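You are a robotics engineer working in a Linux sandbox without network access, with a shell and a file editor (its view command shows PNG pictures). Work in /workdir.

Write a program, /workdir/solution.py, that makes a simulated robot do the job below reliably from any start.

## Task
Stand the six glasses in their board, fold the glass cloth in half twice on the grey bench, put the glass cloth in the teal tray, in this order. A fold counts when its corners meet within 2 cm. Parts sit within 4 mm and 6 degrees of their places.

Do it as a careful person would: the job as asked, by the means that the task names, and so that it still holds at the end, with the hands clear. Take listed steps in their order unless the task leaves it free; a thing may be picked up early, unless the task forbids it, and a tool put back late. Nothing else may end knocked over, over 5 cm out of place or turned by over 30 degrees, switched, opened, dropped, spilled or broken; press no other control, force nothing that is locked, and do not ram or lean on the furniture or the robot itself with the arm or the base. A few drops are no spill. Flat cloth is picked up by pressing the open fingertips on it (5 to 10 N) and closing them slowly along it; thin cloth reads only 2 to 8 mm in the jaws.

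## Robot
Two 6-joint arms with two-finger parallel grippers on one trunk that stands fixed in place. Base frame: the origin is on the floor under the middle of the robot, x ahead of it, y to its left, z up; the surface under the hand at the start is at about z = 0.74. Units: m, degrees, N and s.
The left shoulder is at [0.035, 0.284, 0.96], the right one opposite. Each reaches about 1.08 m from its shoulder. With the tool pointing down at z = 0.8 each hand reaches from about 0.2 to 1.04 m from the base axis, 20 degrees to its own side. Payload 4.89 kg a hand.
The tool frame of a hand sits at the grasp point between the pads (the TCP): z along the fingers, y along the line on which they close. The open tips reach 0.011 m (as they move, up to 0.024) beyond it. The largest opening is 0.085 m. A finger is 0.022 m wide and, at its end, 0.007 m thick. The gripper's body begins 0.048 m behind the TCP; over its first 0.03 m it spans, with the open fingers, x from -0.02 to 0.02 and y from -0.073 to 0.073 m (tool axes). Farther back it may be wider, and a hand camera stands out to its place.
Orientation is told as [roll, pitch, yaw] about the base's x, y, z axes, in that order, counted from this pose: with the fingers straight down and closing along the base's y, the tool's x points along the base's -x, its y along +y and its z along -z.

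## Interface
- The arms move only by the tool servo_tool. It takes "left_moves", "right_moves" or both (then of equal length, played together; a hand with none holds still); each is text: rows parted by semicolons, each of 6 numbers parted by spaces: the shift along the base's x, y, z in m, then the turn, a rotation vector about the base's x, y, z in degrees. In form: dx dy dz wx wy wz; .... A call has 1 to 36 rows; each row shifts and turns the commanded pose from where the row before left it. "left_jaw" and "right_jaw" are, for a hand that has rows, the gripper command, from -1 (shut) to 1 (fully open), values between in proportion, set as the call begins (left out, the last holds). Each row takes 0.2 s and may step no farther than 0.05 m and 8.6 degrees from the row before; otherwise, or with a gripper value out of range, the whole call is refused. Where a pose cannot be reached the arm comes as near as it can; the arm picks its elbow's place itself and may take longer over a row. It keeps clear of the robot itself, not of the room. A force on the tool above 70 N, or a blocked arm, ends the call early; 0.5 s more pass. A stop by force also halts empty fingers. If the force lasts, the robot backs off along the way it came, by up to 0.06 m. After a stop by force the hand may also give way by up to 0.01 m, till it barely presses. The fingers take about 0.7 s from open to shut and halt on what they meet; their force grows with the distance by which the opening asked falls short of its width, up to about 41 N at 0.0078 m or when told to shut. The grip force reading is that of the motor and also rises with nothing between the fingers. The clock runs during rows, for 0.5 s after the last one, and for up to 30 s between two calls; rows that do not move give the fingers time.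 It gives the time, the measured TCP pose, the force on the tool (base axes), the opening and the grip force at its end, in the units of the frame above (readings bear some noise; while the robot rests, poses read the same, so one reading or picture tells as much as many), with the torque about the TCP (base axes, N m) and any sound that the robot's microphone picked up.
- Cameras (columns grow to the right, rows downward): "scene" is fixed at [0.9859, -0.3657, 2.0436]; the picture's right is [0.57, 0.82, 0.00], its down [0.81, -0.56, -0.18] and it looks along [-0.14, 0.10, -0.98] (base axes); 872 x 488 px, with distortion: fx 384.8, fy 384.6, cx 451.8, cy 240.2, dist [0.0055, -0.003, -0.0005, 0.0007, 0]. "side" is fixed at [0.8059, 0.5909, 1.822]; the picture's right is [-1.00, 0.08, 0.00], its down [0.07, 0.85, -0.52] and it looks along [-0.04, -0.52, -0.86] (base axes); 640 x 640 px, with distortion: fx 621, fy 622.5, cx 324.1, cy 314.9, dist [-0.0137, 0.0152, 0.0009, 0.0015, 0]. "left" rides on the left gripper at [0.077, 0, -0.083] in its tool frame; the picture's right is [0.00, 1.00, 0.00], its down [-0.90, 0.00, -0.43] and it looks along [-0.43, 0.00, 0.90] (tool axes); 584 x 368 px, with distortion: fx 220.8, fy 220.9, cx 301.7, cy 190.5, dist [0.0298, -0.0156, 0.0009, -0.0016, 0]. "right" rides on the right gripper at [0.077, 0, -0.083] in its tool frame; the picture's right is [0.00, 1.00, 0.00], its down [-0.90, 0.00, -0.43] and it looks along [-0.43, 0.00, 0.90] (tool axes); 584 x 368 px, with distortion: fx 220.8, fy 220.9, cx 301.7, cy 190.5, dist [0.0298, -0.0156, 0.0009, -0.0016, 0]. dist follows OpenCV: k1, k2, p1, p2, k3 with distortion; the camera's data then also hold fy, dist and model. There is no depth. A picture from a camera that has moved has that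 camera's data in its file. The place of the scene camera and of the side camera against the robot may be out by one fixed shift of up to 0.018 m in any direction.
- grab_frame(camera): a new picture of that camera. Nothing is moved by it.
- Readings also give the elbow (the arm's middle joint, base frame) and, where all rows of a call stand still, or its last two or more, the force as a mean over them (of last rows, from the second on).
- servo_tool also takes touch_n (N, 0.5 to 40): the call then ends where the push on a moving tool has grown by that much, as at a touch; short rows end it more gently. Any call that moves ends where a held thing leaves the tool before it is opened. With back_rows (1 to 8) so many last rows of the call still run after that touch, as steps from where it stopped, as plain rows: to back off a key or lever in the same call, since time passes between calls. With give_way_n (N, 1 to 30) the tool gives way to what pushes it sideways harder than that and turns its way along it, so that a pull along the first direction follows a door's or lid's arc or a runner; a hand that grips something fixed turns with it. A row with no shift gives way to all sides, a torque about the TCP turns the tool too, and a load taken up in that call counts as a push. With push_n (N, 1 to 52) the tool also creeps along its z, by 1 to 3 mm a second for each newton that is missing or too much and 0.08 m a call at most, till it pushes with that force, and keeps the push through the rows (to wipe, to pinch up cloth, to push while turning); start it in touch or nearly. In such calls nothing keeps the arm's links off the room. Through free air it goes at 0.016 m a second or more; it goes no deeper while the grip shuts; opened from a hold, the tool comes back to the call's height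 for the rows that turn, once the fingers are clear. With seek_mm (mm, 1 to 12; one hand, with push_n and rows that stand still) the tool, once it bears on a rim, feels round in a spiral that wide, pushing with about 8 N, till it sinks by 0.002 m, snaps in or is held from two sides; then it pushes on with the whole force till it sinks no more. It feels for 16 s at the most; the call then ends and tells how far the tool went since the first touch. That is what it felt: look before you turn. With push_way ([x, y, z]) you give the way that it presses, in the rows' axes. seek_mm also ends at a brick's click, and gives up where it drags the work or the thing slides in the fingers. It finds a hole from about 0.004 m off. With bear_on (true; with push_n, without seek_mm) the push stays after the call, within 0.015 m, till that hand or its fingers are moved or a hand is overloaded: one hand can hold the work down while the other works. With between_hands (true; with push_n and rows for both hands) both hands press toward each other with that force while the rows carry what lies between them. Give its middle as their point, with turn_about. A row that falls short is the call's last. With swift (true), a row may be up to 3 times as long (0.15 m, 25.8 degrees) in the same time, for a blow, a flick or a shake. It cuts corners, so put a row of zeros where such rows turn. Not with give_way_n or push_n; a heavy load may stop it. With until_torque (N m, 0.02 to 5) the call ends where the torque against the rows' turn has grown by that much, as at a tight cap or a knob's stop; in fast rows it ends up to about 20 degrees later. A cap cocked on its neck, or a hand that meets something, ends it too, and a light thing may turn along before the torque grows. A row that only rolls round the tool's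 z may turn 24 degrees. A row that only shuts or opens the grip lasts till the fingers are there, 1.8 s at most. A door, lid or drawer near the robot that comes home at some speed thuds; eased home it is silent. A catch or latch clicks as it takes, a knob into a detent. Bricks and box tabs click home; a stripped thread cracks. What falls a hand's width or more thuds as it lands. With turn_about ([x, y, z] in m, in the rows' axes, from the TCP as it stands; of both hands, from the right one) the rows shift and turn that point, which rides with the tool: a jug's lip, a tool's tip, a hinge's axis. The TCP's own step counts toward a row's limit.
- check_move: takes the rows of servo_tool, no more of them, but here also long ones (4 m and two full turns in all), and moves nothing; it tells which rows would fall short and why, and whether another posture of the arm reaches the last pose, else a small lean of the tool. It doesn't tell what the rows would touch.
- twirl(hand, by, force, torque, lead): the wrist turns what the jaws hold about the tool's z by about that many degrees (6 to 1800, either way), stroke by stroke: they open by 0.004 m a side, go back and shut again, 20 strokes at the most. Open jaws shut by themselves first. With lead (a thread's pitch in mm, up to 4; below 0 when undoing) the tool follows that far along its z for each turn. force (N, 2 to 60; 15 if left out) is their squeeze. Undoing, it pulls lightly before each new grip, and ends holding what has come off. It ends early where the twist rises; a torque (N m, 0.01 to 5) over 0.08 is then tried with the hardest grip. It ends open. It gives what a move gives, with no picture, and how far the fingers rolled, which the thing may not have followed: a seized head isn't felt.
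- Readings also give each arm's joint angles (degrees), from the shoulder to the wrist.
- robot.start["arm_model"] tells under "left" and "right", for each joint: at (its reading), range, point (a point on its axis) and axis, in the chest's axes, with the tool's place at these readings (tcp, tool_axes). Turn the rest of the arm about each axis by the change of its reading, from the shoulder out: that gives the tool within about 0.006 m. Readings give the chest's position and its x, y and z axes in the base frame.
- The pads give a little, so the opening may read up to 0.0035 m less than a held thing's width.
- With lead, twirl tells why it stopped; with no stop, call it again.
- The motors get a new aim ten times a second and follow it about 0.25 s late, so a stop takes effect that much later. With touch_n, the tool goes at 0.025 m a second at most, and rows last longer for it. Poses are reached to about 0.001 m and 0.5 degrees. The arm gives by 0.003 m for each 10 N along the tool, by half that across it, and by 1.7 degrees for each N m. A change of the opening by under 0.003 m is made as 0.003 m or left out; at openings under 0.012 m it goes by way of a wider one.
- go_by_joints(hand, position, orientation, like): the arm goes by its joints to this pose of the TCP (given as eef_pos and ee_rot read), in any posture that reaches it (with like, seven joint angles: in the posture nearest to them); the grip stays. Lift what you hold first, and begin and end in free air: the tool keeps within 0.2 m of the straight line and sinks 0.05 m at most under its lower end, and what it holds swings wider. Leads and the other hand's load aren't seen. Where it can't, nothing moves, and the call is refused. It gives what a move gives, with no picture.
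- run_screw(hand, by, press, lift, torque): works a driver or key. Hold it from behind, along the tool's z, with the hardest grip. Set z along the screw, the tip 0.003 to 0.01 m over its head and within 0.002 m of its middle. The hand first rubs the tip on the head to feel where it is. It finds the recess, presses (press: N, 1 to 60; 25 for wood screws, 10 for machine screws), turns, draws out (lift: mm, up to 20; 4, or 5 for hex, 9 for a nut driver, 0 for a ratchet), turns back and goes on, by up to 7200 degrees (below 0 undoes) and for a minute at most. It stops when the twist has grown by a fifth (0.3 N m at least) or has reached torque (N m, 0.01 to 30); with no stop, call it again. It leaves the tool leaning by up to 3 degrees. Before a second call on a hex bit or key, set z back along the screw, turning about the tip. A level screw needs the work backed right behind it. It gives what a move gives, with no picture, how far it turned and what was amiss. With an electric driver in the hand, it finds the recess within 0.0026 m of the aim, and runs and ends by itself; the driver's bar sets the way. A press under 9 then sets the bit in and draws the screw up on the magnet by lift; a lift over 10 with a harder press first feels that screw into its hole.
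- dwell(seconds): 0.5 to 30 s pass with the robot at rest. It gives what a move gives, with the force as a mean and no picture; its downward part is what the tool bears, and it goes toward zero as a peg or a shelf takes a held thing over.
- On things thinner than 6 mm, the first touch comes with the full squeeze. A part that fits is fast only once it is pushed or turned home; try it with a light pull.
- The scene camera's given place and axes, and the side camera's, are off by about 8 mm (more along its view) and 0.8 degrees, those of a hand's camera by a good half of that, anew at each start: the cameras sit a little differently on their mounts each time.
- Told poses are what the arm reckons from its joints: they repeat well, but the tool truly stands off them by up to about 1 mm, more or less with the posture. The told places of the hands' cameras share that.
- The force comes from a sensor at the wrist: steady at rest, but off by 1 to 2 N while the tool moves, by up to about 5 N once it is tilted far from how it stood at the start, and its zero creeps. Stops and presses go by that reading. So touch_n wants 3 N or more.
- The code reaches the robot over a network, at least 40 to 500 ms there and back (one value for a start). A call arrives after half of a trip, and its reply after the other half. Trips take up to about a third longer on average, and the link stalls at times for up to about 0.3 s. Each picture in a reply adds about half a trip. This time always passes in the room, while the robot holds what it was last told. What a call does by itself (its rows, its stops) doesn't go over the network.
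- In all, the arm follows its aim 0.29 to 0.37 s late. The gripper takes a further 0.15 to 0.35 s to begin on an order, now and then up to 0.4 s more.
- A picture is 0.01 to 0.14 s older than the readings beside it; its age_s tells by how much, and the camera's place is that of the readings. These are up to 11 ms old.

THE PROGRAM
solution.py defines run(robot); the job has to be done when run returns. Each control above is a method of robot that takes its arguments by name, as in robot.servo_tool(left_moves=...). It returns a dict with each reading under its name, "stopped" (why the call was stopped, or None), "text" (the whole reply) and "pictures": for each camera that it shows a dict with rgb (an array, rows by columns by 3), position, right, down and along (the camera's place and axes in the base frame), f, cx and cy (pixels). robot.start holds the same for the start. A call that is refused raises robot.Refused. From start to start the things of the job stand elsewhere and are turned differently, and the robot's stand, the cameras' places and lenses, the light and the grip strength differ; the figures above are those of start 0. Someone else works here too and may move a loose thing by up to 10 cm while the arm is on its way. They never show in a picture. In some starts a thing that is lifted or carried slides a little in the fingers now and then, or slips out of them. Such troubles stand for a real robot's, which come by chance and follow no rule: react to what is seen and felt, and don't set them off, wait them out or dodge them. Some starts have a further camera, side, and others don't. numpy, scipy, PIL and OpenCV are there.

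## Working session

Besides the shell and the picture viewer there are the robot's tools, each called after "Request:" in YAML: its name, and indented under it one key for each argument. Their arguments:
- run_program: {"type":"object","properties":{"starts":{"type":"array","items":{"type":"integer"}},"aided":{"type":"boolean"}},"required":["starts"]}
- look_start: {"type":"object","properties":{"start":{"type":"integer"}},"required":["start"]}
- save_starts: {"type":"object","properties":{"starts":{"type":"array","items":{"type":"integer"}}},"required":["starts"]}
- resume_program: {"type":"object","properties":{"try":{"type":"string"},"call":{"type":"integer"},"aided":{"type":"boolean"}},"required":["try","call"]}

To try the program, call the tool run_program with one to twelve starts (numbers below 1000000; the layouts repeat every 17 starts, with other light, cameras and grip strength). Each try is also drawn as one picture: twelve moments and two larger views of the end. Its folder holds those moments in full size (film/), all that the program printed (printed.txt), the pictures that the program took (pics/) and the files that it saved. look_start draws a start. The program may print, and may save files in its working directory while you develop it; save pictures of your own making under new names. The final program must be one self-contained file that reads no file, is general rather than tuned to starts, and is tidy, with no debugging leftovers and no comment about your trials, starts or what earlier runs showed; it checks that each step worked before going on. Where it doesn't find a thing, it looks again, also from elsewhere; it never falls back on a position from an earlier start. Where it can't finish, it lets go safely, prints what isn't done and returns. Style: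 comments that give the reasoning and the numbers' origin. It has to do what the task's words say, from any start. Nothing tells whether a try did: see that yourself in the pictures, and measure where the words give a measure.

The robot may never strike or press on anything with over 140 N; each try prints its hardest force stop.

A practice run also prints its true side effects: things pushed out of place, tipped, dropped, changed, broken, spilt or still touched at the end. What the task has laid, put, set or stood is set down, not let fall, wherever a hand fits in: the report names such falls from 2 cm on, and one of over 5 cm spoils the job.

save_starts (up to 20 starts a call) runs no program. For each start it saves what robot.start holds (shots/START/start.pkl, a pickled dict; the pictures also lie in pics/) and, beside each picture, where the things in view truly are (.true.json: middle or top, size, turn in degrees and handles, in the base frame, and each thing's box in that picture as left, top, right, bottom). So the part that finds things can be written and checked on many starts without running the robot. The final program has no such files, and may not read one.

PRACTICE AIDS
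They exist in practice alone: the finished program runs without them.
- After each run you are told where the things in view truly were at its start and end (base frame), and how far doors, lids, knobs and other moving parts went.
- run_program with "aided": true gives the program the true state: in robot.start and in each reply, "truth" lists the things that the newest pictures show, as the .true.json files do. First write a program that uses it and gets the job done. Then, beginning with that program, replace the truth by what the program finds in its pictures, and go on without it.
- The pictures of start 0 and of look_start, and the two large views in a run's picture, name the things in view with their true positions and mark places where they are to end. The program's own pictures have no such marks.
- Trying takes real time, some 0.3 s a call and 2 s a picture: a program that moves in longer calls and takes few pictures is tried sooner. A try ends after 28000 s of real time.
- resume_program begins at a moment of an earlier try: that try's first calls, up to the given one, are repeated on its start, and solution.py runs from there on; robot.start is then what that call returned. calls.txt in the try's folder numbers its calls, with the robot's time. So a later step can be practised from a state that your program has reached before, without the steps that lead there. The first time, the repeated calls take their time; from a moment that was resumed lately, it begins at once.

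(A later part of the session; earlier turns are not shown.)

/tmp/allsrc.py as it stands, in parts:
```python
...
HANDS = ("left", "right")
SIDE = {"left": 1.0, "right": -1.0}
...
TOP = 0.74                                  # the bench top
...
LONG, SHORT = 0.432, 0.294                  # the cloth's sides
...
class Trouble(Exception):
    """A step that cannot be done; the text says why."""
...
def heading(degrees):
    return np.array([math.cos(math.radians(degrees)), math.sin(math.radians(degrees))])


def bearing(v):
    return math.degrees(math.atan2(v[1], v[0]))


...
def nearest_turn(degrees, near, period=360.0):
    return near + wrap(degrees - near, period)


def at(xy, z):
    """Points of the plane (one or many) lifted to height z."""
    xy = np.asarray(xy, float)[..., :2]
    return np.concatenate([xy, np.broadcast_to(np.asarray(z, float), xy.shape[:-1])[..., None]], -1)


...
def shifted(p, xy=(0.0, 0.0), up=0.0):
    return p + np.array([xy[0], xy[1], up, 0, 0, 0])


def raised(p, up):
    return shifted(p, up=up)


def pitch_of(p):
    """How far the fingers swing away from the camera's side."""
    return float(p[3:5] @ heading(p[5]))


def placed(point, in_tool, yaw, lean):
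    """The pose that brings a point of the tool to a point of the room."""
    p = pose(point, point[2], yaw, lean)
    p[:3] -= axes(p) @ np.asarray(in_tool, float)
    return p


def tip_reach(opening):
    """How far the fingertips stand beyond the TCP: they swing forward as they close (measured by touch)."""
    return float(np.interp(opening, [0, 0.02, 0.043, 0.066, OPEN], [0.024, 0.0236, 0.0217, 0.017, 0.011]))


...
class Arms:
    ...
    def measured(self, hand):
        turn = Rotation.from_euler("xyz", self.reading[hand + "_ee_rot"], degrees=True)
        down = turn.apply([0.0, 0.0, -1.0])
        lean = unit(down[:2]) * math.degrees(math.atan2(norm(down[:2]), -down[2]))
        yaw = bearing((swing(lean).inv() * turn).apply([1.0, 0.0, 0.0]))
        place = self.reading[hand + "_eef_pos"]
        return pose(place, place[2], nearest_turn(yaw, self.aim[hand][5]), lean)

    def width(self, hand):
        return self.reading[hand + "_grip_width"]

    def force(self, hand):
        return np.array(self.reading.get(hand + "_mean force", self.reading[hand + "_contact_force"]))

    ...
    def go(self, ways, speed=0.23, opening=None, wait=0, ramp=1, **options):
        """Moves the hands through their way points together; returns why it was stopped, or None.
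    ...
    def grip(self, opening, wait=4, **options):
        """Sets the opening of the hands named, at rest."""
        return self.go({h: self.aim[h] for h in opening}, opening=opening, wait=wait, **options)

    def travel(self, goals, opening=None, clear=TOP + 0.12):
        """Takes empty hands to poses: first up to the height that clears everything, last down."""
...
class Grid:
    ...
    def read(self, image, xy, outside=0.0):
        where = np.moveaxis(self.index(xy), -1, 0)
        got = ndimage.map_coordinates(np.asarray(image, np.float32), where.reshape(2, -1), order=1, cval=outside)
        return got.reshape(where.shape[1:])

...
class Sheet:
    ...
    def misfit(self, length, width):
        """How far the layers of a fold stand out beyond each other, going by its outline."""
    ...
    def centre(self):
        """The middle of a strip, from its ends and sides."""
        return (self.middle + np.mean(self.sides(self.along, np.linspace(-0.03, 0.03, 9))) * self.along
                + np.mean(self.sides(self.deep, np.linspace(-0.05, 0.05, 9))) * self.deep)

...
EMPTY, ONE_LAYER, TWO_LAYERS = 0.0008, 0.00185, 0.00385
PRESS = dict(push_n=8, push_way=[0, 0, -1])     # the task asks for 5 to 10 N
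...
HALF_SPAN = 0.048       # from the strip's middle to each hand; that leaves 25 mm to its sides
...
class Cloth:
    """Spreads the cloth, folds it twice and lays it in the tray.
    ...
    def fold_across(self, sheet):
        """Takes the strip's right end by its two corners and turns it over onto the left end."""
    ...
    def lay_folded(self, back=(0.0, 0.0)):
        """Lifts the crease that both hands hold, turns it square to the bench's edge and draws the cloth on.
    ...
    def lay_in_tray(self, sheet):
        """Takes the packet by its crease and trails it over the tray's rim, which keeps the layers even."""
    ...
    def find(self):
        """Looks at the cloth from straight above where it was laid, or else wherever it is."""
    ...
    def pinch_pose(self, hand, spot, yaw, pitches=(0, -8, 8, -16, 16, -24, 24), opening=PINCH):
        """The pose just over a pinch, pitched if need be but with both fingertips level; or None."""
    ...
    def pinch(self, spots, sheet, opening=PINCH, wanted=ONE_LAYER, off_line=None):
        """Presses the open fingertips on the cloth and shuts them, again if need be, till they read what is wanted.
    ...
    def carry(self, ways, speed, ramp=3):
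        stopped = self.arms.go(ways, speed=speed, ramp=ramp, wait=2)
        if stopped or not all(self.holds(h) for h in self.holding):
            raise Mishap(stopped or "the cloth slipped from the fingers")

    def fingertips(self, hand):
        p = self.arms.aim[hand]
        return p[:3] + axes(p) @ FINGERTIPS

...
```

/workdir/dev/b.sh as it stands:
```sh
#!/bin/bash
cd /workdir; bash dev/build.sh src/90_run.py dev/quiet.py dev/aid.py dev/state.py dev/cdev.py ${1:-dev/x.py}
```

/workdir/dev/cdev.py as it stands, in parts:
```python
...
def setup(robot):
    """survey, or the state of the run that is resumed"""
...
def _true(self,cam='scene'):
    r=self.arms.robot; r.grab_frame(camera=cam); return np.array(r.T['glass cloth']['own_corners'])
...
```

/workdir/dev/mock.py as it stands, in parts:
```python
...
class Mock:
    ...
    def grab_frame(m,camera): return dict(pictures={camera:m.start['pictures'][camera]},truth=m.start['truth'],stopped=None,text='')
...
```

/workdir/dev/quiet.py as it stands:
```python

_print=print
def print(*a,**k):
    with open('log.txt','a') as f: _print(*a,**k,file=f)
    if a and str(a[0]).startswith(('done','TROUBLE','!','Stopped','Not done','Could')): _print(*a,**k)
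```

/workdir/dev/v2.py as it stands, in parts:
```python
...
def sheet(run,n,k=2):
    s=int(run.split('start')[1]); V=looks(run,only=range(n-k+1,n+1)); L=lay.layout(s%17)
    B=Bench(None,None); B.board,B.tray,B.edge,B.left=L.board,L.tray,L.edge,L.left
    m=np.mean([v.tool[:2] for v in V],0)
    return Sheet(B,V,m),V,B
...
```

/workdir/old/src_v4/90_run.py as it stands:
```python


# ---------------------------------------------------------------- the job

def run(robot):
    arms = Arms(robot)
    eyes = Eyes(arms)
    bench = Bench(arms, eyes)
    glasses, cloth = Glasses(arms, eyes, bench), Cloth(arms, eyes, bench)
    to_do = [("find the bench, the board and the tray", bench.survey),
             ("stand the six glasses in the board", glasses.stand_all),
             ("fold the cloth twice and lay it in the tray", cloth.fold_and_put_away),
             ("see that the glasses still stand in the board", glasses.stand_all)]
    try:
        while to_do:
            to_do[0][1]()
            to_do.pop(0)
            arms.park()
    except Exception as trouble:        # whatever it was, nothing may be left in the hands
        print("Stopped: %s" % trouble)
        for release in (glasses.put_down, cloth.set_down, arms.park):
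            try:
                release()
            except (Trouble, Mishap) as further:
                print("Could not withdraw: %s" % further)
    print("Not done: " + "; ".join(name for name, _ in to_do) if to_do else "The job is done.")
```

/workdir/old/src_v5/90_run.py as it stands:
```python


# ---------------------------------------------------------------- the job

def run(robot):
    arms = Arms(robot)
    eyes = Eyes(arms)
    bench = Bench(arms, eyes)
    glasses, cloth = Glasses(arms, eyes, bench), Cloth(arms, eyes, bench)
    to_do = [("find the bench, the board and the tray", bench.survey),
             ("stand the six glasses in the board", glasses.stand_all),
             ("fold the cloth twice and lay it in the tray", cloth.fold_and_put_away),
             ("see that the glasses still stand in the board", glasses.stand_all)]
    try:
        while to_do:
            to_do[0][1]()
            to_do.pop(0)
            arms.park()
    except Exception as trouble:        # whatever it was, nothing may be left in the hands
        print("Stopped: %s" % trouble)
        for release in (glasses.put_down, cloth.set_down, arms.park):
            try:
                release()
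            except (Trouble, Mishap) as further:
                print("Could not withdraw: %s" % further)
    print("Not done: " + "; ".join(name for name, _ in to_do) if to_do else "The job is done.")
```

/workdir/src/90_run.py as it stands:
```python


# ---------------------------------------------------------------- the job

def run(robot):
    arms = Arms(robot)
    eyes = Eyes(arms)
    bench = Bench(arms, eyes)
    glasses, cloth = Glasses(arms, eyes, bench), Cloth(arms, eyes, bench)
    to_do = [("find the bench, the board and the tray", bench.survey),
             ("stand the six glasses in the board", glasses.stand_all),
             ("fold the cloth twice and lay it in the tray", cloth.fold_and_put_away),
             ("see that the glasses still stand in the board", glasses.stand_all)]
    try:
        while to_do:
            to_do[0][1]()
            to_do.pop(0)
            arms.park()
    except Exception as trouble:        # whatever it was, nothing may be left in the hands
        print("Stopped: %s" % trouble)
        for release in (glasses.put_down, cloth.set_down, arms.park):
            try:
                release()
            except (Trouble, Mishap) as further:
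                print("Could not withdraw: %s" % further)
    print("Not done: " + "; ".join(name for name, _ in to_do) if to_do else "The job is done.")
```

```bash
cd /workdir; d=$(ls -d runs/056*); cat $d/log.txt | cut -c1-200; ls $d/pics | tail -20
```

```text
[5 t=457 real=6] found gaps [ 0 -1  2]@[ 0.491 -0.199] [0 0 3]@[0.493 0.238] open 0.51 top 0.75 
  oversize [-5. -4. -2. -2. -2. -1. -1.  1.  1.] [ 4.  6.  6.  4.  3.  3.  1.  1.  1.  1.  0.  1. -0.  1.  1.]
  pin [-0.3, 3.4]
    [(25.6, 0.2), (26.3, 0.8)]    [(13.7, -0.7), (11.9, 1.1)]    [(0.0, -0.1), (0.0, 1.0)]  retaken
[14 t=472 real=40] retaken gaps [-2  1  1]@[ 0.49 -0.19] [0 0 3]@[0.493 0.238] open 0.5 top 0.751 
TROUBLE the cloth's edge was missed
done 16 476.3
290_right.json
290_right.png
291_scene.json
291_scene.png
292_scene.json
292_scene.png
294_left.json
294_left.png
295_right.json
295_right.png
297_left.json
297_left.png
298_right.json
298_right.png
304_right.json
304_right.png
```

```bash
cd /workdir; python3 - <<'E'
import cv2,numpy as np
d='runs/056_start75/pics/'
a=[cv2.imread(d+f) for f in ('298_right.png','304_right.png')]
cv2.imwrite('pics/a.png',np.vstack([cv2.resize(i[120:368,120:480],None,fx=2.2,fy=2.2,interpolation=cv2.INTER_CUBIC) for i in a]))
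E
```

```text
(no output)
```

View /workdir/pics/a.png

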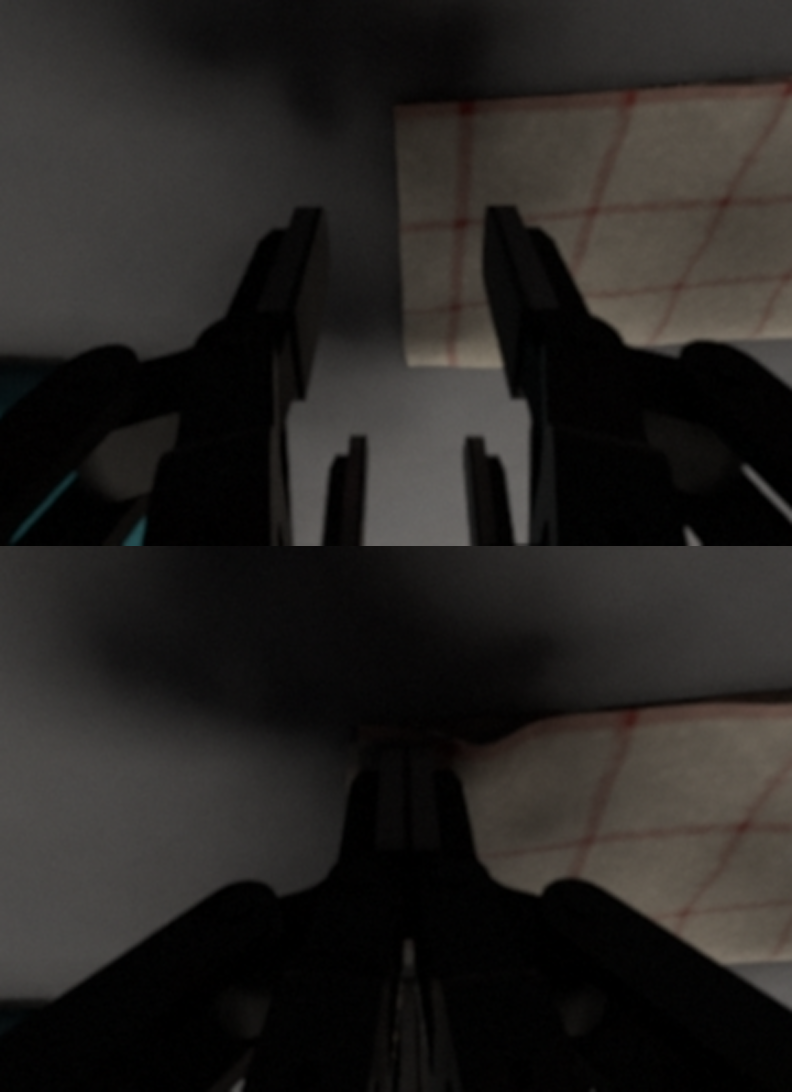

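```bash
cd /workdir; cat > dev/x_f2.py <<'E'
INSET,GAP,ROLL,STEPS,PITCH=0.040,0.008,5.0,(0.0,),{'left':4.0,'right':10.0}
def take_end(self,sheet,forward,pins,pitches):
    arms=self.arms; w0=INSET+GAP; pins={h:p-(INSET-0.026)*forward for h,p in pins.items()}
    def pose_for(h,w):
        yaw=bearing(forward)-90*SIDE[h]; lean=PITCH[h]*heading(yaw)-ROLL*forward
        return placed(at(pins[h],TOP+0.005+0.00019*PITCH[h]),(0,-SIDE[h]*w/2,tip_reach(w)),yaw,lean)
    poses={h:pose_for(h,w0) for h in pins}
    arms.travel({h:raised(p,0.04) for h,p in poses.items()},{h:w0 for h in pins})
    arms.go({h: raised(p, 0.008) for h, p in poses.items()}, speed=0.1, wait=1)
    arms.go(poses, ramp=0, touch_n=6)
    for _ in range(3):
        arms.go({h: arms.aim[h] for h in poses}, wait=4, **PRESS)
        if min(arms.force(h)[2] for h in poses) > 5.6: break
    def rep(tag): print('!',tag,[(round(1000*arms.width(h),1),float(round(arms.force(h)[2],1)),float(round(1000*(arms.measured(h)[2]-poses[h][2]),1))) for h in pins],(1000*_true(self,'right')[:2]).round().astype(int).tolist())
    rep('pressed'); w=w0
    for w1 in STEPS:
        if len(STEPS)==1: arms.grip({h:0.0 for h in pins},wait=1,**PRESS)
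        else: arms.go({h:shifted(arms.aim[h],-(w-w1)/2*forward) for h in pins},opening={h:w1 for h in pins},ramp=0,wait=2,**PRESS)
        w=w1; rep('w%.0f'%(1000*w))
    self.holding=list(pins)
    arms.go({h:shifted(arms.aim[h],-0.03*forward,0.05) for h in pins},speed=0.1,wait=2); rep('lifted'); arms.robot.grab_frame(camera='left')
    raise Trouble('end')
Cloth.take_edge=take_end
def run(robot):
    robot,A,E,B,resumed=setup(robot)
    A.aim['left'][5]=nearest_turn(A.aim['left'][5],0); A.aim['right'][5]=nearest_turn(A.aim['right'][5],0)
    try:
        C=Cloth(A,E,B); C.folds=1; C.beginnings=1; c=_true(C); C.laid_at=(c[:,:2].mean(0)+(0.07,0),(0.17,0.43))
        sh=C.find(); sh.misfit(LONG,SHORT/2); C.fold_across(sh); sh=C.find(); sh.misfit(LONG/2,SHORT/2); print('PACKET',robot.n)
        C.lay_in_tray(sh); C.find().misfit(LONG/2,SHORT/2)
    except (Trouble,Mishap) as e: print('TROUBLE',e)
    print('done',robot.n,robot.t)
E
bash dev/b.sh dev/x_f2.py
```

```text
(no output)
```

Request:
resume_program:
  try: "053_start75"
  call: 248
  aided: true

```text
start 75: the program ran to its end; ended at 472 s after 15 calls; force stops 0; side effects: glass cloth is still touched; picture: runs/057_start75/film.png
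truly, at the start (base frame, m): tasting board middle [0.876, 0.242, 0.75], turned 19.0 degrees; tasting glass middle [0.677, 0.318, 0.77], turned -43.0 degrees; tasting glass middle [0.755, 0.432, 0.77], turned -142.0 degrees; tasting glass middle [0.616, 0.231, 0.77], turned 120.0 degrees; tasting glass middle [0.513, 0.418, 0.77], turned -33.0 degrees; tasting glass middle [0.603, 0.341, 0.77], turned -2.0 degrees; tasting glass middle [0.559, 0.116, 0.77], turned 153.0 degrees; glass cloth middle [0.673, -0.078, 0.76], its own corners [[0.639, 0.025, 0.749], [0.738, -0.01, 0.742], [0.674, -0.071, 0.792], [0.599, -0.199, 0.741]], 25% lying open; grey bench top [0.78, 0.0, 0.74], turned -90.0 degrees; linen tray top [0.757, -0.401, 0.744], turned -101.0 degrees; teal tray middle [0.757, -0.401, 0.752], turned -101.0 degrees
truly, at the end (base frame, m): tasting board middle [0.876, 0.243, 0.75], turned 19.0 degrees; tasting glass middle [0.926, 0.294, 0.776], turned -43.0 degrees; tasting glass middle [0.947, 0.233, 0.776], turned -142.0 degrees; tasting glass middle [0.885, 0.213, 0.776], turned 117.0 degrees; tasting glass middle [0.805, 0.252, 0.776], turned -34.0 degrees; tasting glass middle [0.866, 0.272, 0.776], turned -2.0 degrees; tasting glass middle [0.826, 0.192, 0.776], turned 153.0 degrees; glass cloth middle [0.557, 0.014, 0.746], its own corners [[0.494, -0.158, 0.789], [0.511, -0.198, 0.741], [0.486, 0.226, 0.741], [0.485, 0.224, 0.744]], 47% lying open; grey bench top [0.78, 0.0, 0.74], turned -90.0 degrees; linen tray top [0.757, -0.401, 0.744], turned -101.0 degrees; teal tray middle [0.757, -0.401, 0.752], turned -101.0 degrees
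! pressed [(49.0, 6.1, -1.2), (49.0, 6.6, -0.4)] [[491, -199, 743], [491, -198, 741]]
! w0 [(4.7, 12.5, 2.8), (2.2, 10.1, 1.7)] [[494, -188, 742], [495, -189, 740]]
! lifted [(2.2, -0.0, 45.7), (2.2, 0.3, 48.2)] [[494, -158, 789], [511, -198, 741]]
TROUBLE end
done 15 471.4
```

```bash
cd /workdir; cat > dev/last.py <<'E'
"""montage of the last hand pictures of the newest run"""
import cv2,numpy as np,glob,sys,os
d=sorted(glob.glob('/workdir/runs/*'))[-1] if len(sys.argv)<3 else glob.glob('/workdir/runs/'+sys.argv[2])[0]
F=[f for f in sorted(glob.glob(d+'/pics/*.png')) if 'scene' not in f and 'side' not in f]
n=sys.argv[1]; F=F[-int(n):] if n.isdigit() else [F[int(k)] for k in n.split(',')]
print([os.path.basename(f) for f in F])
ims=[cv2.resize(np.clip(255*(cv2.imread(f)[140:368,170:430]/255.)**0.6*1.15,0,255).astype(np.uint8),None,fx=2,fy=2,interpolation=cv2.INTER_CUBIC) for f in F]
c=min(len(ims),2 if len(ims)<=4 else 3); ims+=[ims[0]*0]*(-len(ims)%c)
cv2.imwrite('/workdir/pics/a.png',np.vstack([np.hstack(ims[i:i+c]) for i in range(0,len(ims),c)]))
E
python3 dev/last.py 4
```

```text
['301_right.png', '303_right.png', '305_right.png', '306_left.png']
```

View /workdir/pics/a.png

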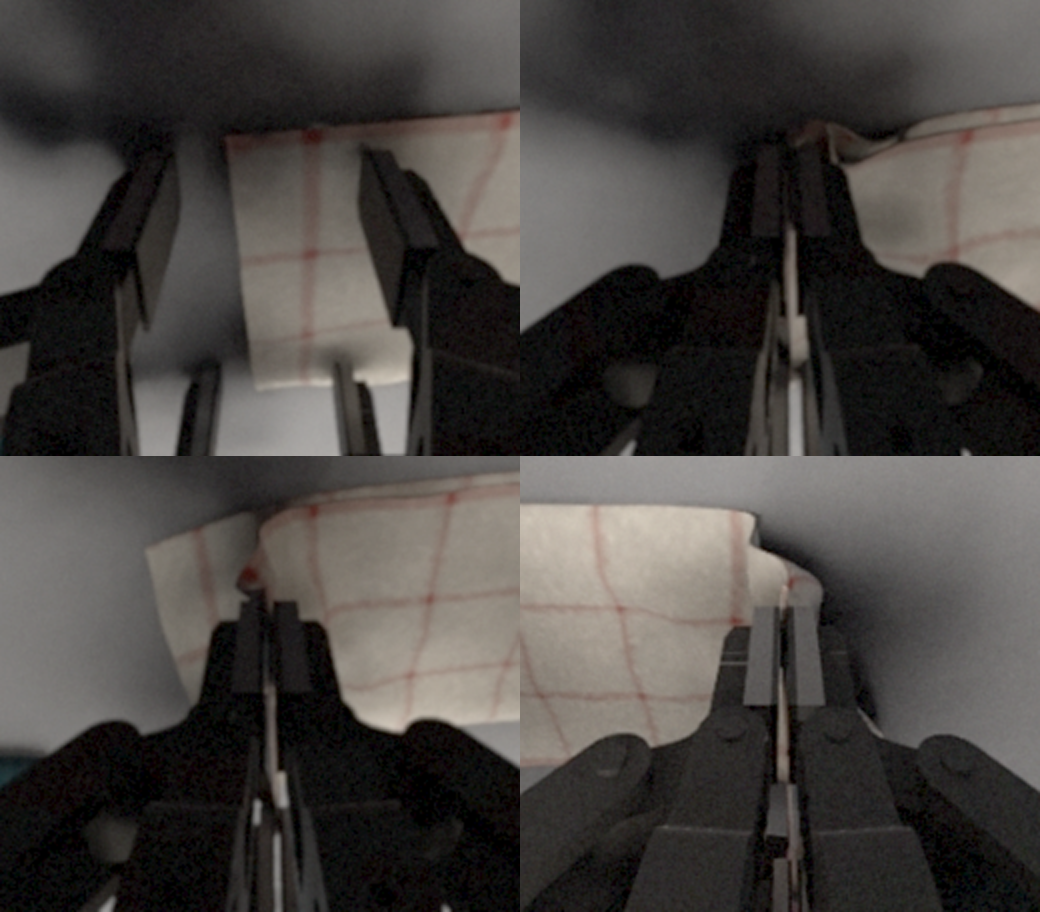

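```bash
cd /workdir; mkdir -p old/src_turnover; cp src/*.py old/src_turnover/; cp old/src_v5/*.py src/; cat > dev/x_f2.py <<'E'
W1,LIFT,W2,FOOT=0.035,0.035,0.05,0.008
def fold_across(self,sheet):
    arms=self.arms
    middle, yaw = sheet.centre(), bearing(sheet.deep)
    near, far = middle - HALF_SPAN * sheet.deep, middle + HALF_SPAN * sheet.deep
    apart = 26 + 40 * max(0.0, middle[1])
    behind = self.pinch_pose("left", far, yaw - 180, np.linspace(apart / 2, 0.0, 5), W2)
    pitch = 0.0 if behind is None else pitch_of(behind)
    spots = {"right": (near, yaw, [apart - pitch]), "left": (far, yaw - 180, [pitch])}
    def rep(tag,cam='right'):
        c=_true(self,cam); o=(c[:,:2]-self.fingertips('right')[:2])@sheet.along; k=sorted(range(4),key=lambda i:(o[i]>0,c[i,2]))
        print('!',tag,[(round(1000*arms.width(h),1),float(round(arms.force(h)[2],1))) for h in HANDS],np.round(1000*o[k]).astype(int),np.round(1000*(c[k,:2]-middle)@sheet.deep).astype(int))
    self.pinch(spots, sheet, W1, ONE_LAYER, 0.003 * sheet.along); rep('pinched')
    low={h:raised(arms.aim[h],TOP+FOOT+0.00019*pitch_of(arms.aim[h])-self.fingertips(h)[2]) for h in HANDS}
    self.carry({h:raised(p,LIFT-FOOT+0.005) for h,p in low.items()},0.06); rep('tent')
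    for h in ('right','left'):
        arms.grip({h:W2},wait=2); arms.go({h:low[h]},speed=0.08,wait=1); rep('astride',h)
        arms.grip({h:0.0},wait=5); rep('regripped',h)
    self.folds, self.redraws = 2, 0
    self.lay_folded()
Cloth.fold_across=fold_across
def run(robot):
    robot,A,E,B,resumed=setup(robot)
    A.aim['left'][5]=nearest_turn(A.aim['left'][5],0); A.aim['right'][5]=nearest_turn(A.aim['right'][5],0)
    try:
        C=Cloth(A,E,B); C.folds=1; C.beginnings=1; c=_true(C); C.laid_at=(c[:,:2].mean(0)+(0.07,0),(0.17,0.43))
        sh=C.find(); sh.misfit(LONG,SHORT/2); C.fold_across(sh); sh=C.find(); sh.misfit(LONG/2,SHORT/2); print('PACKET',robot.n)
    except (Trouble,Mishap) as e: print('TROUBLE',e)
    print('done',robot.n,robot.t)
E
bash dev/b.sh dev/x_f2.py
```

```text
(no output)
```

Request:
resume_program:
  try: "053_start75"
  call: 248
  aided: true

```text
start 75: the program ran to its end; ended at 522 s after 39 calls; force stops 0; side effects: none; picture: runs/058_start75/film.png
truly, at the start (base frame, m): tasting board middle [0.876, 0.242, 0.75], turned 19.0 degrees; tasting glass middle [0.677, 0.318, 0.77], turned -43.0 degrees; tasting glass middle [0.755, 0.432, 0.77], turned -142.0 degrees; tasting glass middle [0.616, 0.231, 0.77], turned 120.0 degrees; tasting glass middle [0.513, 0.418, 0.77], turned -33.0 degrees; tasting glass middle [0.603, 0.341, 0.77], turned -2.0 degrees; tasting glass middle [0.559, 0.116, 0.77], turned 153.0 degrees; glass cloth middle [0.673, -0.078, 0.76], its own corners [[0.639, 0.025, 0.749], [0.738, -0.01, 0.742], [0.674, -0.071, 0.792], [0.599, -0.199, 0.741]], 25% lying open; grey bench top [0.78, 0.0, 0.74], turned -90.0 degrees; linen tray top [0.757, -0.401, 0.744], turned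 -101.0 degrees; teal tray middle [0.757, -0.401, 0.752], turned -101.0 degrees
truly, at the end (base frame, m): tasting board middle [0.876, 0.243, 0.75], turned 19.0 degrees; tasting glass middle [0.926, 0.294, 0.776], turned -43.0 degrees; tasting glass middle [0.947, 0.233, 0.776], turned -142.0 degrees; tasting glass middle [0.885, 0.213, 0.776], turned 117.0 degrees; tasting glass middle [0.805, 0.252, 0.776], turned -34.0 degrees; tasting glass middle [0.866, 0.272, 0.776], turned -2.0 degrees; tasting glass middle [0.826, 0.192, 0.776], turned 153.0 degrees; glass cloth middle [0.616, 0.069, 0.744], its own corners [[0.514, 0.006, 0.741], [0.499, 0.02, 0.741], [0.499, 0.011, 0.741], [0.513, 0.001, 0.745]], 26% lying open; grey bench top [0.78, 0.0, 0.74], turned -90.0 degrees; linen tray top [0.757, -0.401, 0.744], turned -101.0 degrees
! pinched [(2.9, 9.1), (6.1, 7.9)] [-204 -206  204  204] [-63 -63 -68 -68]
! tent [(2.2, -1.1), (5.8, 0.6)] [-194 -195  194  194] [-65 -65 -70 -70]
! astride [(2.2, -1.4), (50.4, 2.1)] [-192 -194  194  192] [-65 -65 -70 -70]
! regripped [(2.2, -1.2), (4.0, 2.1)] [-180 -172  178  162] [-73 -82 -79 -86]
! astride [(50.4, -0.3), (4.0, 2.1)] [-180 -172  178  162] [-73 -82 -79 -86]
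! regripped [(3.6, 0.4), (4.0, 2.2)] [-182 -174  180  166] [-47 -57 -55 -65]
done 39 522.1
```

```bash
cd /workdir; d=$(ls -d runs/* | tail -1); grep -v '^!' $d/log.txt | cut -c1-170; python3 dev/last.py 7
```

```text
[5 t=457 real=8] found gaps [ 0 -1  2]@[ 0.491 -0.199] [0 0 3]@[0.493 0.238] open 0.51 top 0.75 
  oversize [-5. -4. -2. -2. -1. -1. -1.  1.  3.] [ 4.  6.  5.  4.  3.  3.  1.  1.  1.  1.  1.  1. -0.  1.  1.]
  moved? gone 0.0 come 11.7 cm2
  aim 3.0  aim -4.5  pinch w35 right 6.1 mm 7.9 N true [204 204] moved [-11 -11] left 2.9 mm 9.1 N true [-203 -203] moved [11 11]
[29 t=494 real=208] hung x[-11   7   6  -3] y[-10  -4   2  10] z[ 8 -7 -8  7] 3D 26 2D 22 at [0.508 0.027 0.788] open 0.06 top 1.016 
  lane y 0.060 inside 0.050 room 0.050 slant 0
[34 t=510 real=323] drawn x[ 8 -8 -8  7] y[-2 10  2 -8] z[-1 -1 -1  4] 3D 24 2D 23 at [0.509 0.004 0.742] open 0.22 top 0.792 
[39 t=522 real=363] found x[ 8 -7 -7  7] y[-4 10  1 -8] z[-1 -1 -1  3] 3D 24 2D 24 at [0.506 0.01  0.742] open 0.26 top 0.761 
  oversize [ 8. 10. 11.  9.  9. 10. 11. 11. 14.] [ 2.  2.  2.  3.  3.  3.  5.  5.  5.  6.  6.  7.  9. 11. 12.]
PACKET 39
done 39 522.1
['306_right.png', '308_right.png', '311_right.png', '313_right.png', '316_left.png', '318_left.png', '330_right.png']
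```

View /workdir/pics/a.png

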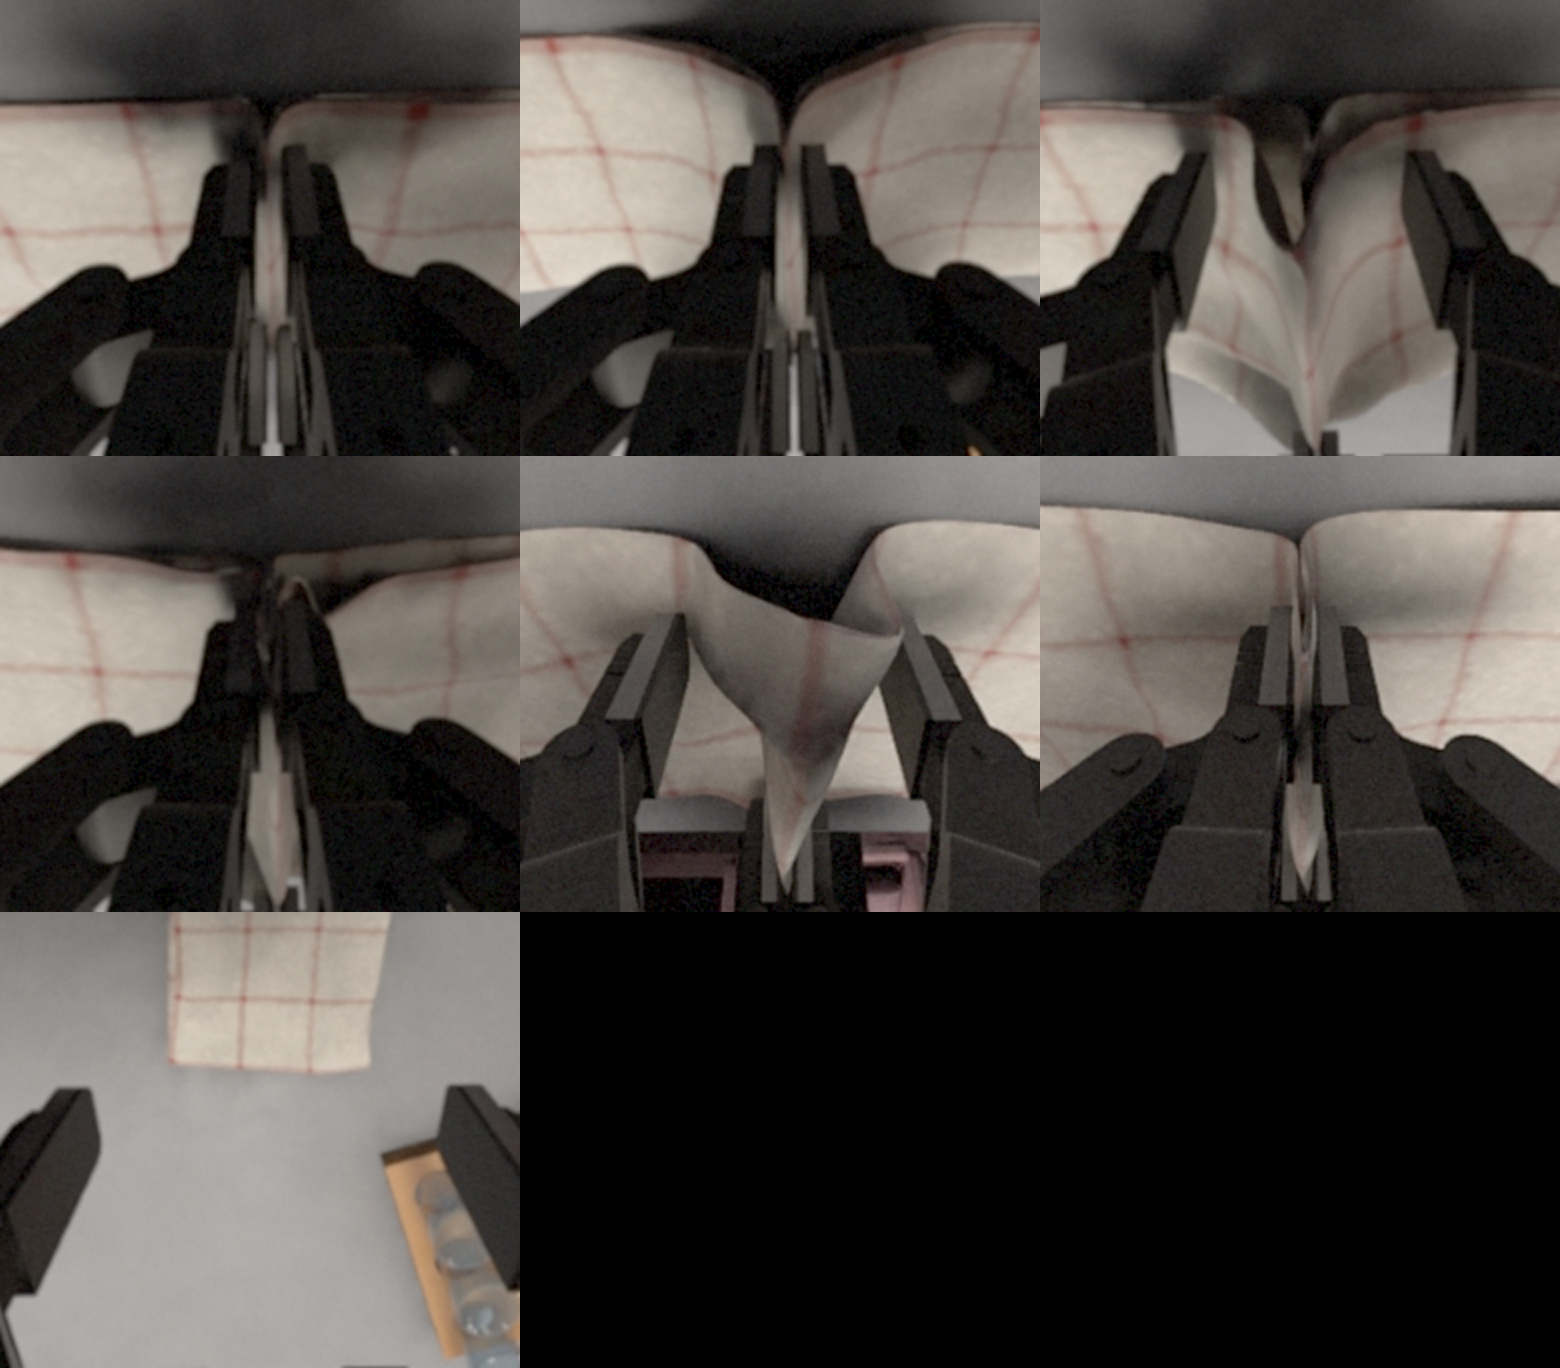

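```bash
cd /workdir; cat > dev/f2s.py <<'E'
import re,glob,sys
for d in sorted(sum([glob.glob('/workdir/runs/%s_*'%r) for r in sys.argv[1:]],[])):
    L=open(d+'/log.txt').read().split('\n'); i=0
    while i<len(L):
        if 'centre err' in L[i]:
            prev=[l for l in L[max(0,i-6):i] if 'found gaps' in l]; g=re.findall(r'\[\s*(-?\d+)\s+(-?\d+)\s+(-?\d+)\]@',prev[-1]) if prev else []
            out=d.split('/')[-1][:3]+'/'+d.split('start')[1]+' g'+'|'.join(','.join(x) for x in g); j=i+1
            while j<len(L) and 'centre err' not in L[j] and not re.search(r'corner \[|mishap|\] tail',L[j]):
                l=L[j]
                if 'pitches' in l: out+=' p'+'/'.join(l.split()[1:])
                if 'pinch w' in l: out+=' w'+re.search(r'pinch w(\d+)',l)[1]+':'+','.join(h[0]+w for h,w in re.findall(r'(left|right) ([\d.]+) mm',l))
                if 'hung x' in l: out+=' H z'+re.sub(r'\s+',',',re.search(r'z\[\s*([^\]]*)\]',l)[1])
                if 'retaken [' in l: out+=' R'+'/'.join(re.findall(r'\(([\d.]+), ',l))
                if 'found x' in l: out+=' =>'+re.search(r'3D (\d+)',l)[1]
                if 'found gaps' in l or 'found [[' in l: out+=' =>bad'
                if 'oversize' in l:
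                    a=[[float(x) for x in s.split()] for s in re.findall(r'\[([^\]]*)\]',l)]; out+='(%d,%d)'%(max(a[0]),max(a[1]))
                j+=1
            print(out[:210]); i=j
        else: i+=1
E
python3 dev/f2s.py 050 051 053; nproc; uptime
```

```text
050/51 g2,7,7|-2,7,7 w45:l4.1,r2.4 w42:r4.1 H z0,-6,-7,14 =>20(2,8) R3.6/4.8 H z4,-2,-4,1 =>19(2,7) R4.8 =>15(2,4)
050/54 g0,7,2|-1,10,8 w45:l3.2,r3.6 H z-6,8,8,-11 =>58(15,19) R4.0/2.0 =>bad(29,31) R4.0/2.0 =>bad(27,36) R3.6/2.0 =>bad(26,34)
050/55 g2,1,4|-2,7,0 w45:l4.0,r2.5 =>bad(14,72)
050/58 g1,-6,6|2,-1,1 w45:l4.4,r2.4 w42:l3.2,r2.4 w39:l2.4 =>bad(37,34) R2.4/2.0 =>bad(38,36) R2.7/2.0 =>bad(40,40) R5.2/2.0 =>bad(40,40)
050/59 g-1,-6,1|1,-2,4 w45:l4.0,r5.6 H z-12,-2,23,-8 =>19(5,7) R3.6/2.8 H z-1,2,-1,0
050/60 g0,-5,7|-1,-4,0 w45:l7.2,r2.9 w42:l6.4,r4.1 w39:l4.1,r4.3 w36:r4.3 H z7,-5,-1,-2 =>17(7,9) R3.5/4.1 H z1,-4,0,3 =>17(5,10) R3.2 =>15(5,5)
050/62 g-3,-3,8|0,-1,2 w45:l4.5,r4.8 w42:r6.0 w39:r7.2 w36:r4.8 H z-2,3,2,-4 =>18(5,12) R3.6/5.7 H z-3,8,-1,-3 =>15(5,7) R3.9 =>15(5,5)
051/63 g-2,1,1|0,-1,5 w45:l3.1,r3.9 w42:l2.9 w39:l3.6 w36:l3.6 w35:l5.7 H z-3,1,4,-2 =>18(5,8) R3.6 =>15(2,5)
051/64 g-9,7,6|2,3,2 w45:l4.1,r3.2 w42:r4.3 H z2,0,-3,0 =>14(3,8) R5.2 =>13(3,10)
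051/66 g0,-1,1|1,0,1
051/66 g0,-1,1|1,0,1 w45:l6.8,r2.9 w42:r3.3 w39:r3.5 w36:r3.5 w35:r3.5
051/67 g4,6,0|-2,8,0 w45:l3.6,r3.6 w51:l5.3,r2.4 w48:r2.9 w45:r3.1 w42:r2.9
051/67 g-5,-8,1|3,-5,2 w45:l3.6,r4.8 w51:l7.2,r10.1 w48:r5.5 =>bad(13,68)
051/68 g0,-4,6|3,-6,6 w45:l2.9,r2.9 w51:l5.1,r5.1 w57:l3.2,r4.5 w54:l5.1 H z0,9,-5,-5 =>53(2,44)
051/69 g1,3,0|-3,8,0 w45:l2.4,r3.2 w51:l6.1,r5.6 w48:r7.7 H z-22,0,9,13 =>53(11,30)
051/70 g7,-2,10|0,-1,1
051/70 g7,-2,10|0,-1,1
051/70 g7,-2,10|0,-1,1
051/71 g-5,2,0|3,-4,2 w45:l2.5,r4.5 w51:l10.4,r11.2 =>bad(24,66)
051/72 g10,-4,6|0,-3,9 w45:l3.6,r3.6 w51:l3.6,r6.8 w57:l3.6,r4.0 w54:l4.0 H z-3,1,2,-1 =>25(4,14) R4.0/4.0 H z-2,5,-1,-2 =>12(2,7) R3.6 =>12(5,5)
051/74 g1,-8,0|1,-10,6 w45:l4.7,r3.5 w42:r9.5 H z-4,-6,2,8 =>9(1,6) R3.2 =>10(2,5)
053/75 g0,-1,2|0,0,3 p13/13 w45:r4.7,l7.2 H z2,-2,-2,3 =>19(4,15) R3.2/4.3 H z0,-2,-2,5 =>9(6,6) R4.7 =>9(2,3)
053/76 g1,-1,2|1,-3,2 p14/14 w45:r3.6,l3.9 w42:r3.6 w48:r4.4 H z-6,11,-2,-3 =>10(6,10) R3.1/0.0
053/77 g-1,-7,0|1,-5,4 p13/13 w45:r2.8,l2.4 w42:r6.6 w42:l5.9 H z2,-1,-3,0 =>25(1,16) R2.1/2.1 =>bad(20,74)
053/77 g-19,2,5|6,6,10 p13/13 w45:r3.8,l7.3 w42:r2.4 w48:r5.6 H z3,12,-20,6 =>58(10,28)
053/78 g5,-7,2|-3,-10,0 p13/13 w45:r2.7,l4.6 w42:r4.9 H z5,-2,-4,2 =>21(3,8) R3.0 =>24(1,8)
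053/79 g-1,-6,1|1,-4,5 p14/14 w45:r5.3,l4.1 H z3,2,-7,2 =>14(3,9) R4.3 =>12(1,4)
053/80 g4,8,6|1,-7,1 p13/13 w45:r2.4,l3.6 w42:r2.4 w42:l4.4 w48:r8.0 H z5,11,-19,3 =>45(14,25)
053/80 g-14,-3,1|0,1,1 p13/13 w45:r6.8,l4.8 H z2,-2,1,1 =>25(3,19)
053/81 g3,4,0|3,-2,5 p13/13 w45:r3.5,l3.1 w42:r3.5 w42:l2.0 w48:r4.3 w48:l3.5 w36:l2.7 w42:l7.0 H z11,-3,17,-24 =>47(17,22)
053/82 g-1,5,6|3,12,15 p13/13 w45:r4.7,l6.5 H z6,-2,-13,9 =>74(27,39)
053/83 g-2,-5,0|0,0,2 p16/16 w45:r4.3,l3.1 w42:l4.3 H z1,-3,-3,4 =>55(19,40)
053/83 g0,1,3|2,8,15 p16/16 w45:r4.3,l3.9 H z1,-3,-5,9 =>18(6,3)
053/84 g2,7,0|2,-3,7 p13/13 w45:r3.2,l3.8 w42:r5.1 w42:l4.8 H z-20,1,10,9 =>48(13,24)
053/85 g2,-1,2|3,5,1 p13/13 w45:r2.3,l2.9 w42:r3.6 w42:l3.2 w48:r3.2 w48:l2.9 w36:r2.9 w36:l2.9 w42:r2.9 w42:l2.9 H z1,-5,-10,12 =>bad(13,60)
053/87 g-2,-6,5|4,-5,3 p8/25 w45:r4.3,l2.4 w42:l3.2 w48:l3.5 w36:l10.5
2
 10:02:58 up 13:01,  0 users,  load average: 0.04, 0.02, 0.00
```

```bash
cd /workdir; sed -n 48,206p src/30_bench.py
```

```text
class Bench:
    """Where the bench's edges, the board and the tray are, and maps of what lies between them."""

    def __init__(self, arms, eyes):
        self.arms, self.eyes = arms, eyes
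        self.grid = Grid((0.25, -0.85), (1.35, 0.8), 0.004)
        self.edge = self.left = self.board = self.tray = None

    def survey(self):
        """The first look round: finds the furniture, then how each camera truly sits on its mount."""
        views = []
        for aside in (0.28, 0.18, 0.38):
            views += self.overview(HANDS, aside)
            if self.find_edges(views) and self.find_board(views) and self.find_tray(views):
                break
        else:
            raise Trouble("the bench, the board and the tray were not all found")
        self.arms.park(["left"])
        self.tray = self.calibrate("right", views, self.tray, TRAY, teal, 0.3)
        self.arms.park(["right"])
        self.board = self.calibrate("left", views, self.board, BOARD, wooden, 0.2)
        self.find_edges(views)

    def overview(self, hands, aside=0.28):
        """Pictures from 0.45 m up, each hand over its own half of the bench, near and far."""
        views = []
        for x in (0.57, 0.9):
            self.arms.travel({h: self.eyes.viewpoint(h, (x, aside * SIDE[h], TOP), 0.45, 0.0, (12.0, 0.0))
                              for h in hands}, {h: OPEN for h in hands})
            views += [self.eyes.look(h) for h in hands]
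        return views

    def calibrate(self, hand, overviews, place, size, tint_of, distance):
        """Fits a camera's mount and a box's place together, to views of the box from all round."""
        views = [view for view in overviews if view.hand == hand]

        def body(numbers):
            self.eyes.mount[hand] = numbers[3:]
            for view in views:
                view.set_mount(numbers[3:])
            return box_vertices(numbers[:3], size)

        for _ in range(2):
            for farther, yaw in ((1.0, 80.0), (1.5, 10.0), (1.1, -40.0), (1.0, -110.0)):
                views.append(self.eyes.look_at(hand, at(place, TOP + size[2]), distance * farther, yaw))
            # The description gives a hand's camera 4 to 5 mm and about half a degree of error.
            numbers, share = fit_outline(views, body, np.r_[place, np.zeros(6)],
                                         [0.02, 0.02, 8.0] + [0.004] * 3 + [0.008] * 3, tint_of, 0.2, (16, 8, 4, 3))
            print("calibrated", hand, numbers, share)  # DEV
            if share > 0.7:
                return numbers[:3]
            views = self.overview([hand])
            place = self.find_rectangle(views, tint_of, size)
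            if place is None:
                break
        raise Trouble("the %s camera could not be calibrated" % hand)

    def find_edges(self, views):
        """The bench's near and left edges: where the dark floor ends. The robot stands square to it."""
        light, seen = self.grid.mosaic(views, lambda v: v.light, TOP, lambda v: v.unhidden)
        x, y = self.grid.xy[:, 0, 0], self.grid.xy[0, :, 1]
        seen = ndimage.minimum_filter(seen, 7)

        def strongest(axis, sign, ticks, strip):
            slope = np.where(seen, sign * ndimage.gaussian_filter(light, 1.0, order=(1 - axis, axis)), 0.0)
            profile = np.median(np.compress(strip, slope, 1 - axis), 1 - axis) * (ticks > 0.3) * (ticks < 0.75)
            k = int(np.argmax(profile))
            if profile[k] < 0.015:
                return None
            # The light top bleeds into the dark floor by about 7 mm.
            return float(np.average(ticks[k - 2:k + 3], weights=np.maximum(profile[k - 2:k + 3], 0.0))) + 0.007 * sign

        self.edge = strongest(0, 1, x, np.abs(y) < 0.4) or self.edge
        if self.edge is not None:
            self.left = strongest(1, -1, y, (x > self.edge + 0.05) & (x < self.edge + 0.45)) or self.left
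        return self.edge is not None and self.left is not None

    def top(self, margin=0.0, grid=None):
        """The cells of the bench top."""
        middle = (self.edge + BENCH[0] / 2, self.left - BENCH[1] / 2, 0.0)
        return (grid or self.grid).fill(rectangle(middle, np.array(BENCH) - 2 * margin))

    def find_rectangle(self, views, tint_of, size):
        """The place of a box that is strongly tinted and has none of that tint round it, or None."""
        evidence, seen = self.grid.mosaic(views, lambda v: np.clip(tint_of(v) / 0.1 - 3, -1, 1), TOP + size[2])
        evidence = np.where(self.top() & seen, evidence, -1.0)
        stamp = Grid((-0.224, -0.224), (0.226, 0.226), self.grid.cell)
        best = (0.0, None)
        for angle in range(-90, 90, 3):
            inside = stamp.fill(rectangle((0, 0, angle), size))
            ring = stamp.fill(rectangle((0, 0, angle), np.array(size) + 0.05)) & ~inside
            score = cv2.filter2D(evidence, -1, (inside / inside.sum() - ring / ring.sum()) / 2)
            if score.max() > best[0]:
                best = (score.max(), np.r_[self.grid.peak(score), angle])
        print("rectangle %.2f" % best[0])  # DEV
        # 1 is a perfect match; bare bench gives 0, and the board with all its glasses 0.3 to 0.5.
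        if best[0] < 0.15:
            return None
        return fit_outline(views, lambda p: box_vertices(p, size), best[1], (0.02, 0.02, 8.0), tint_of, 0.2, (8, 4))[0]

    def find_board(self, views):
        self.board = self.find_rectangle(views, wooden, BOARD)
        return self.board is not None

    def find_tray(self, views):
        self.tray = self.find_rectangle(views, teal, TRAY)
        return self.tray is not None

    def check_tray(self):
        """Looks at the tray again, as it may have been moved."""
        view = self.eyes.look_at("right", at(self.tray, TOP), 0.36, 0.0)
        place, share = fit_outline([view], lambda p: box_vertices(p, TRAY), self.tray, (0.02, 0.02, 8.0), teal, 0.2, (16, 8, 4))
        print("  tray", place - self.tray, share)  # DEV
        if share < 0.6:
            place = self.find_rectangle([view] + self.overview(["right"]), teal, TRAY)
        if place is None:
            raise Trouble("the tray was not found")
        self.tray = place

    def in_tray(self, points):
        """The share of the points that lie within the tray."""
        return np.mean(self.grid.read(self.grid.fill(rectangle(self.tray, TRAY)), points) > 0.5)

    def glass_spots(self, views):
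        """Places on the bench that are bluer than what is round them, as a glass is; the clearest first."""
        def bluish(view):
            return np.clip(-view.yellow, -0.01, 0.1) * (ndimage.minimum_filter(view.red, 7) > -0.25)

        # The tray and the wall behind it are bluish too, so the search ends there.
        tint = self.grid.mosaic(views, bluish, TOP + 0.04)[0] * self.top(-0.01) * (self.grid.xy[..., 1] > self.tray[1])
        score = ndimage.gaussian_filter(tint, 2.5) - ndimage.gaussian_filter(tint, 8.0)
        spots = []
        # From straight above a glass scores only about 0.02; bare bench stays under 0.007.
        while score.max() > 0.009 and len(spots) < 12:
            spots.append(self.grid.peak(score))
            score[np.linalg.norm(self.grid.xy - spots[-1], axis=2) < 0.045] = 0.0
        return spots

    def cloth_map(self, views, grid, z):
        """How much each cell looks like cloth (0 to 1), and which cells were seen."""
        def creamy(view):
            # Where the picture is burnt out the tint is lost; nothing but the cloth is that light.
            return np.maximum(np.clip(view.yellow / 0.115, 0.0, 1.0), (view.rgb.max(2) > 248) & (view.light > 1.2))

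        likeness, seen = grid.mosaic(views, creamy, z)
        beside_board = ~grid.fill(rectangle(self.board, np.array(BOARD) + 0.03))
        # Cloth may hang a little over the bench's near edge; the floor that is seen there is dim.
        on_top = self.top(0.002, grid)
        overhanging = (self.top(-0.04, grid) & (grid.xy[..., 0] < self.edge + 0.004)
                       & (grid.mosaic(views, lambda view: view.light, z)[0] > 0.7))
        return likeness * (on_top | overhanging) * beside_board, seen | ~on_top


def largest_patch(mask):
    labels, count = ndimage.label(mask)
    if not count:
        return mask
    return ndimage.binary_fill_holes(labels == 1 + np.argmax(np.bincount(labels.ravel())[1:]))
```

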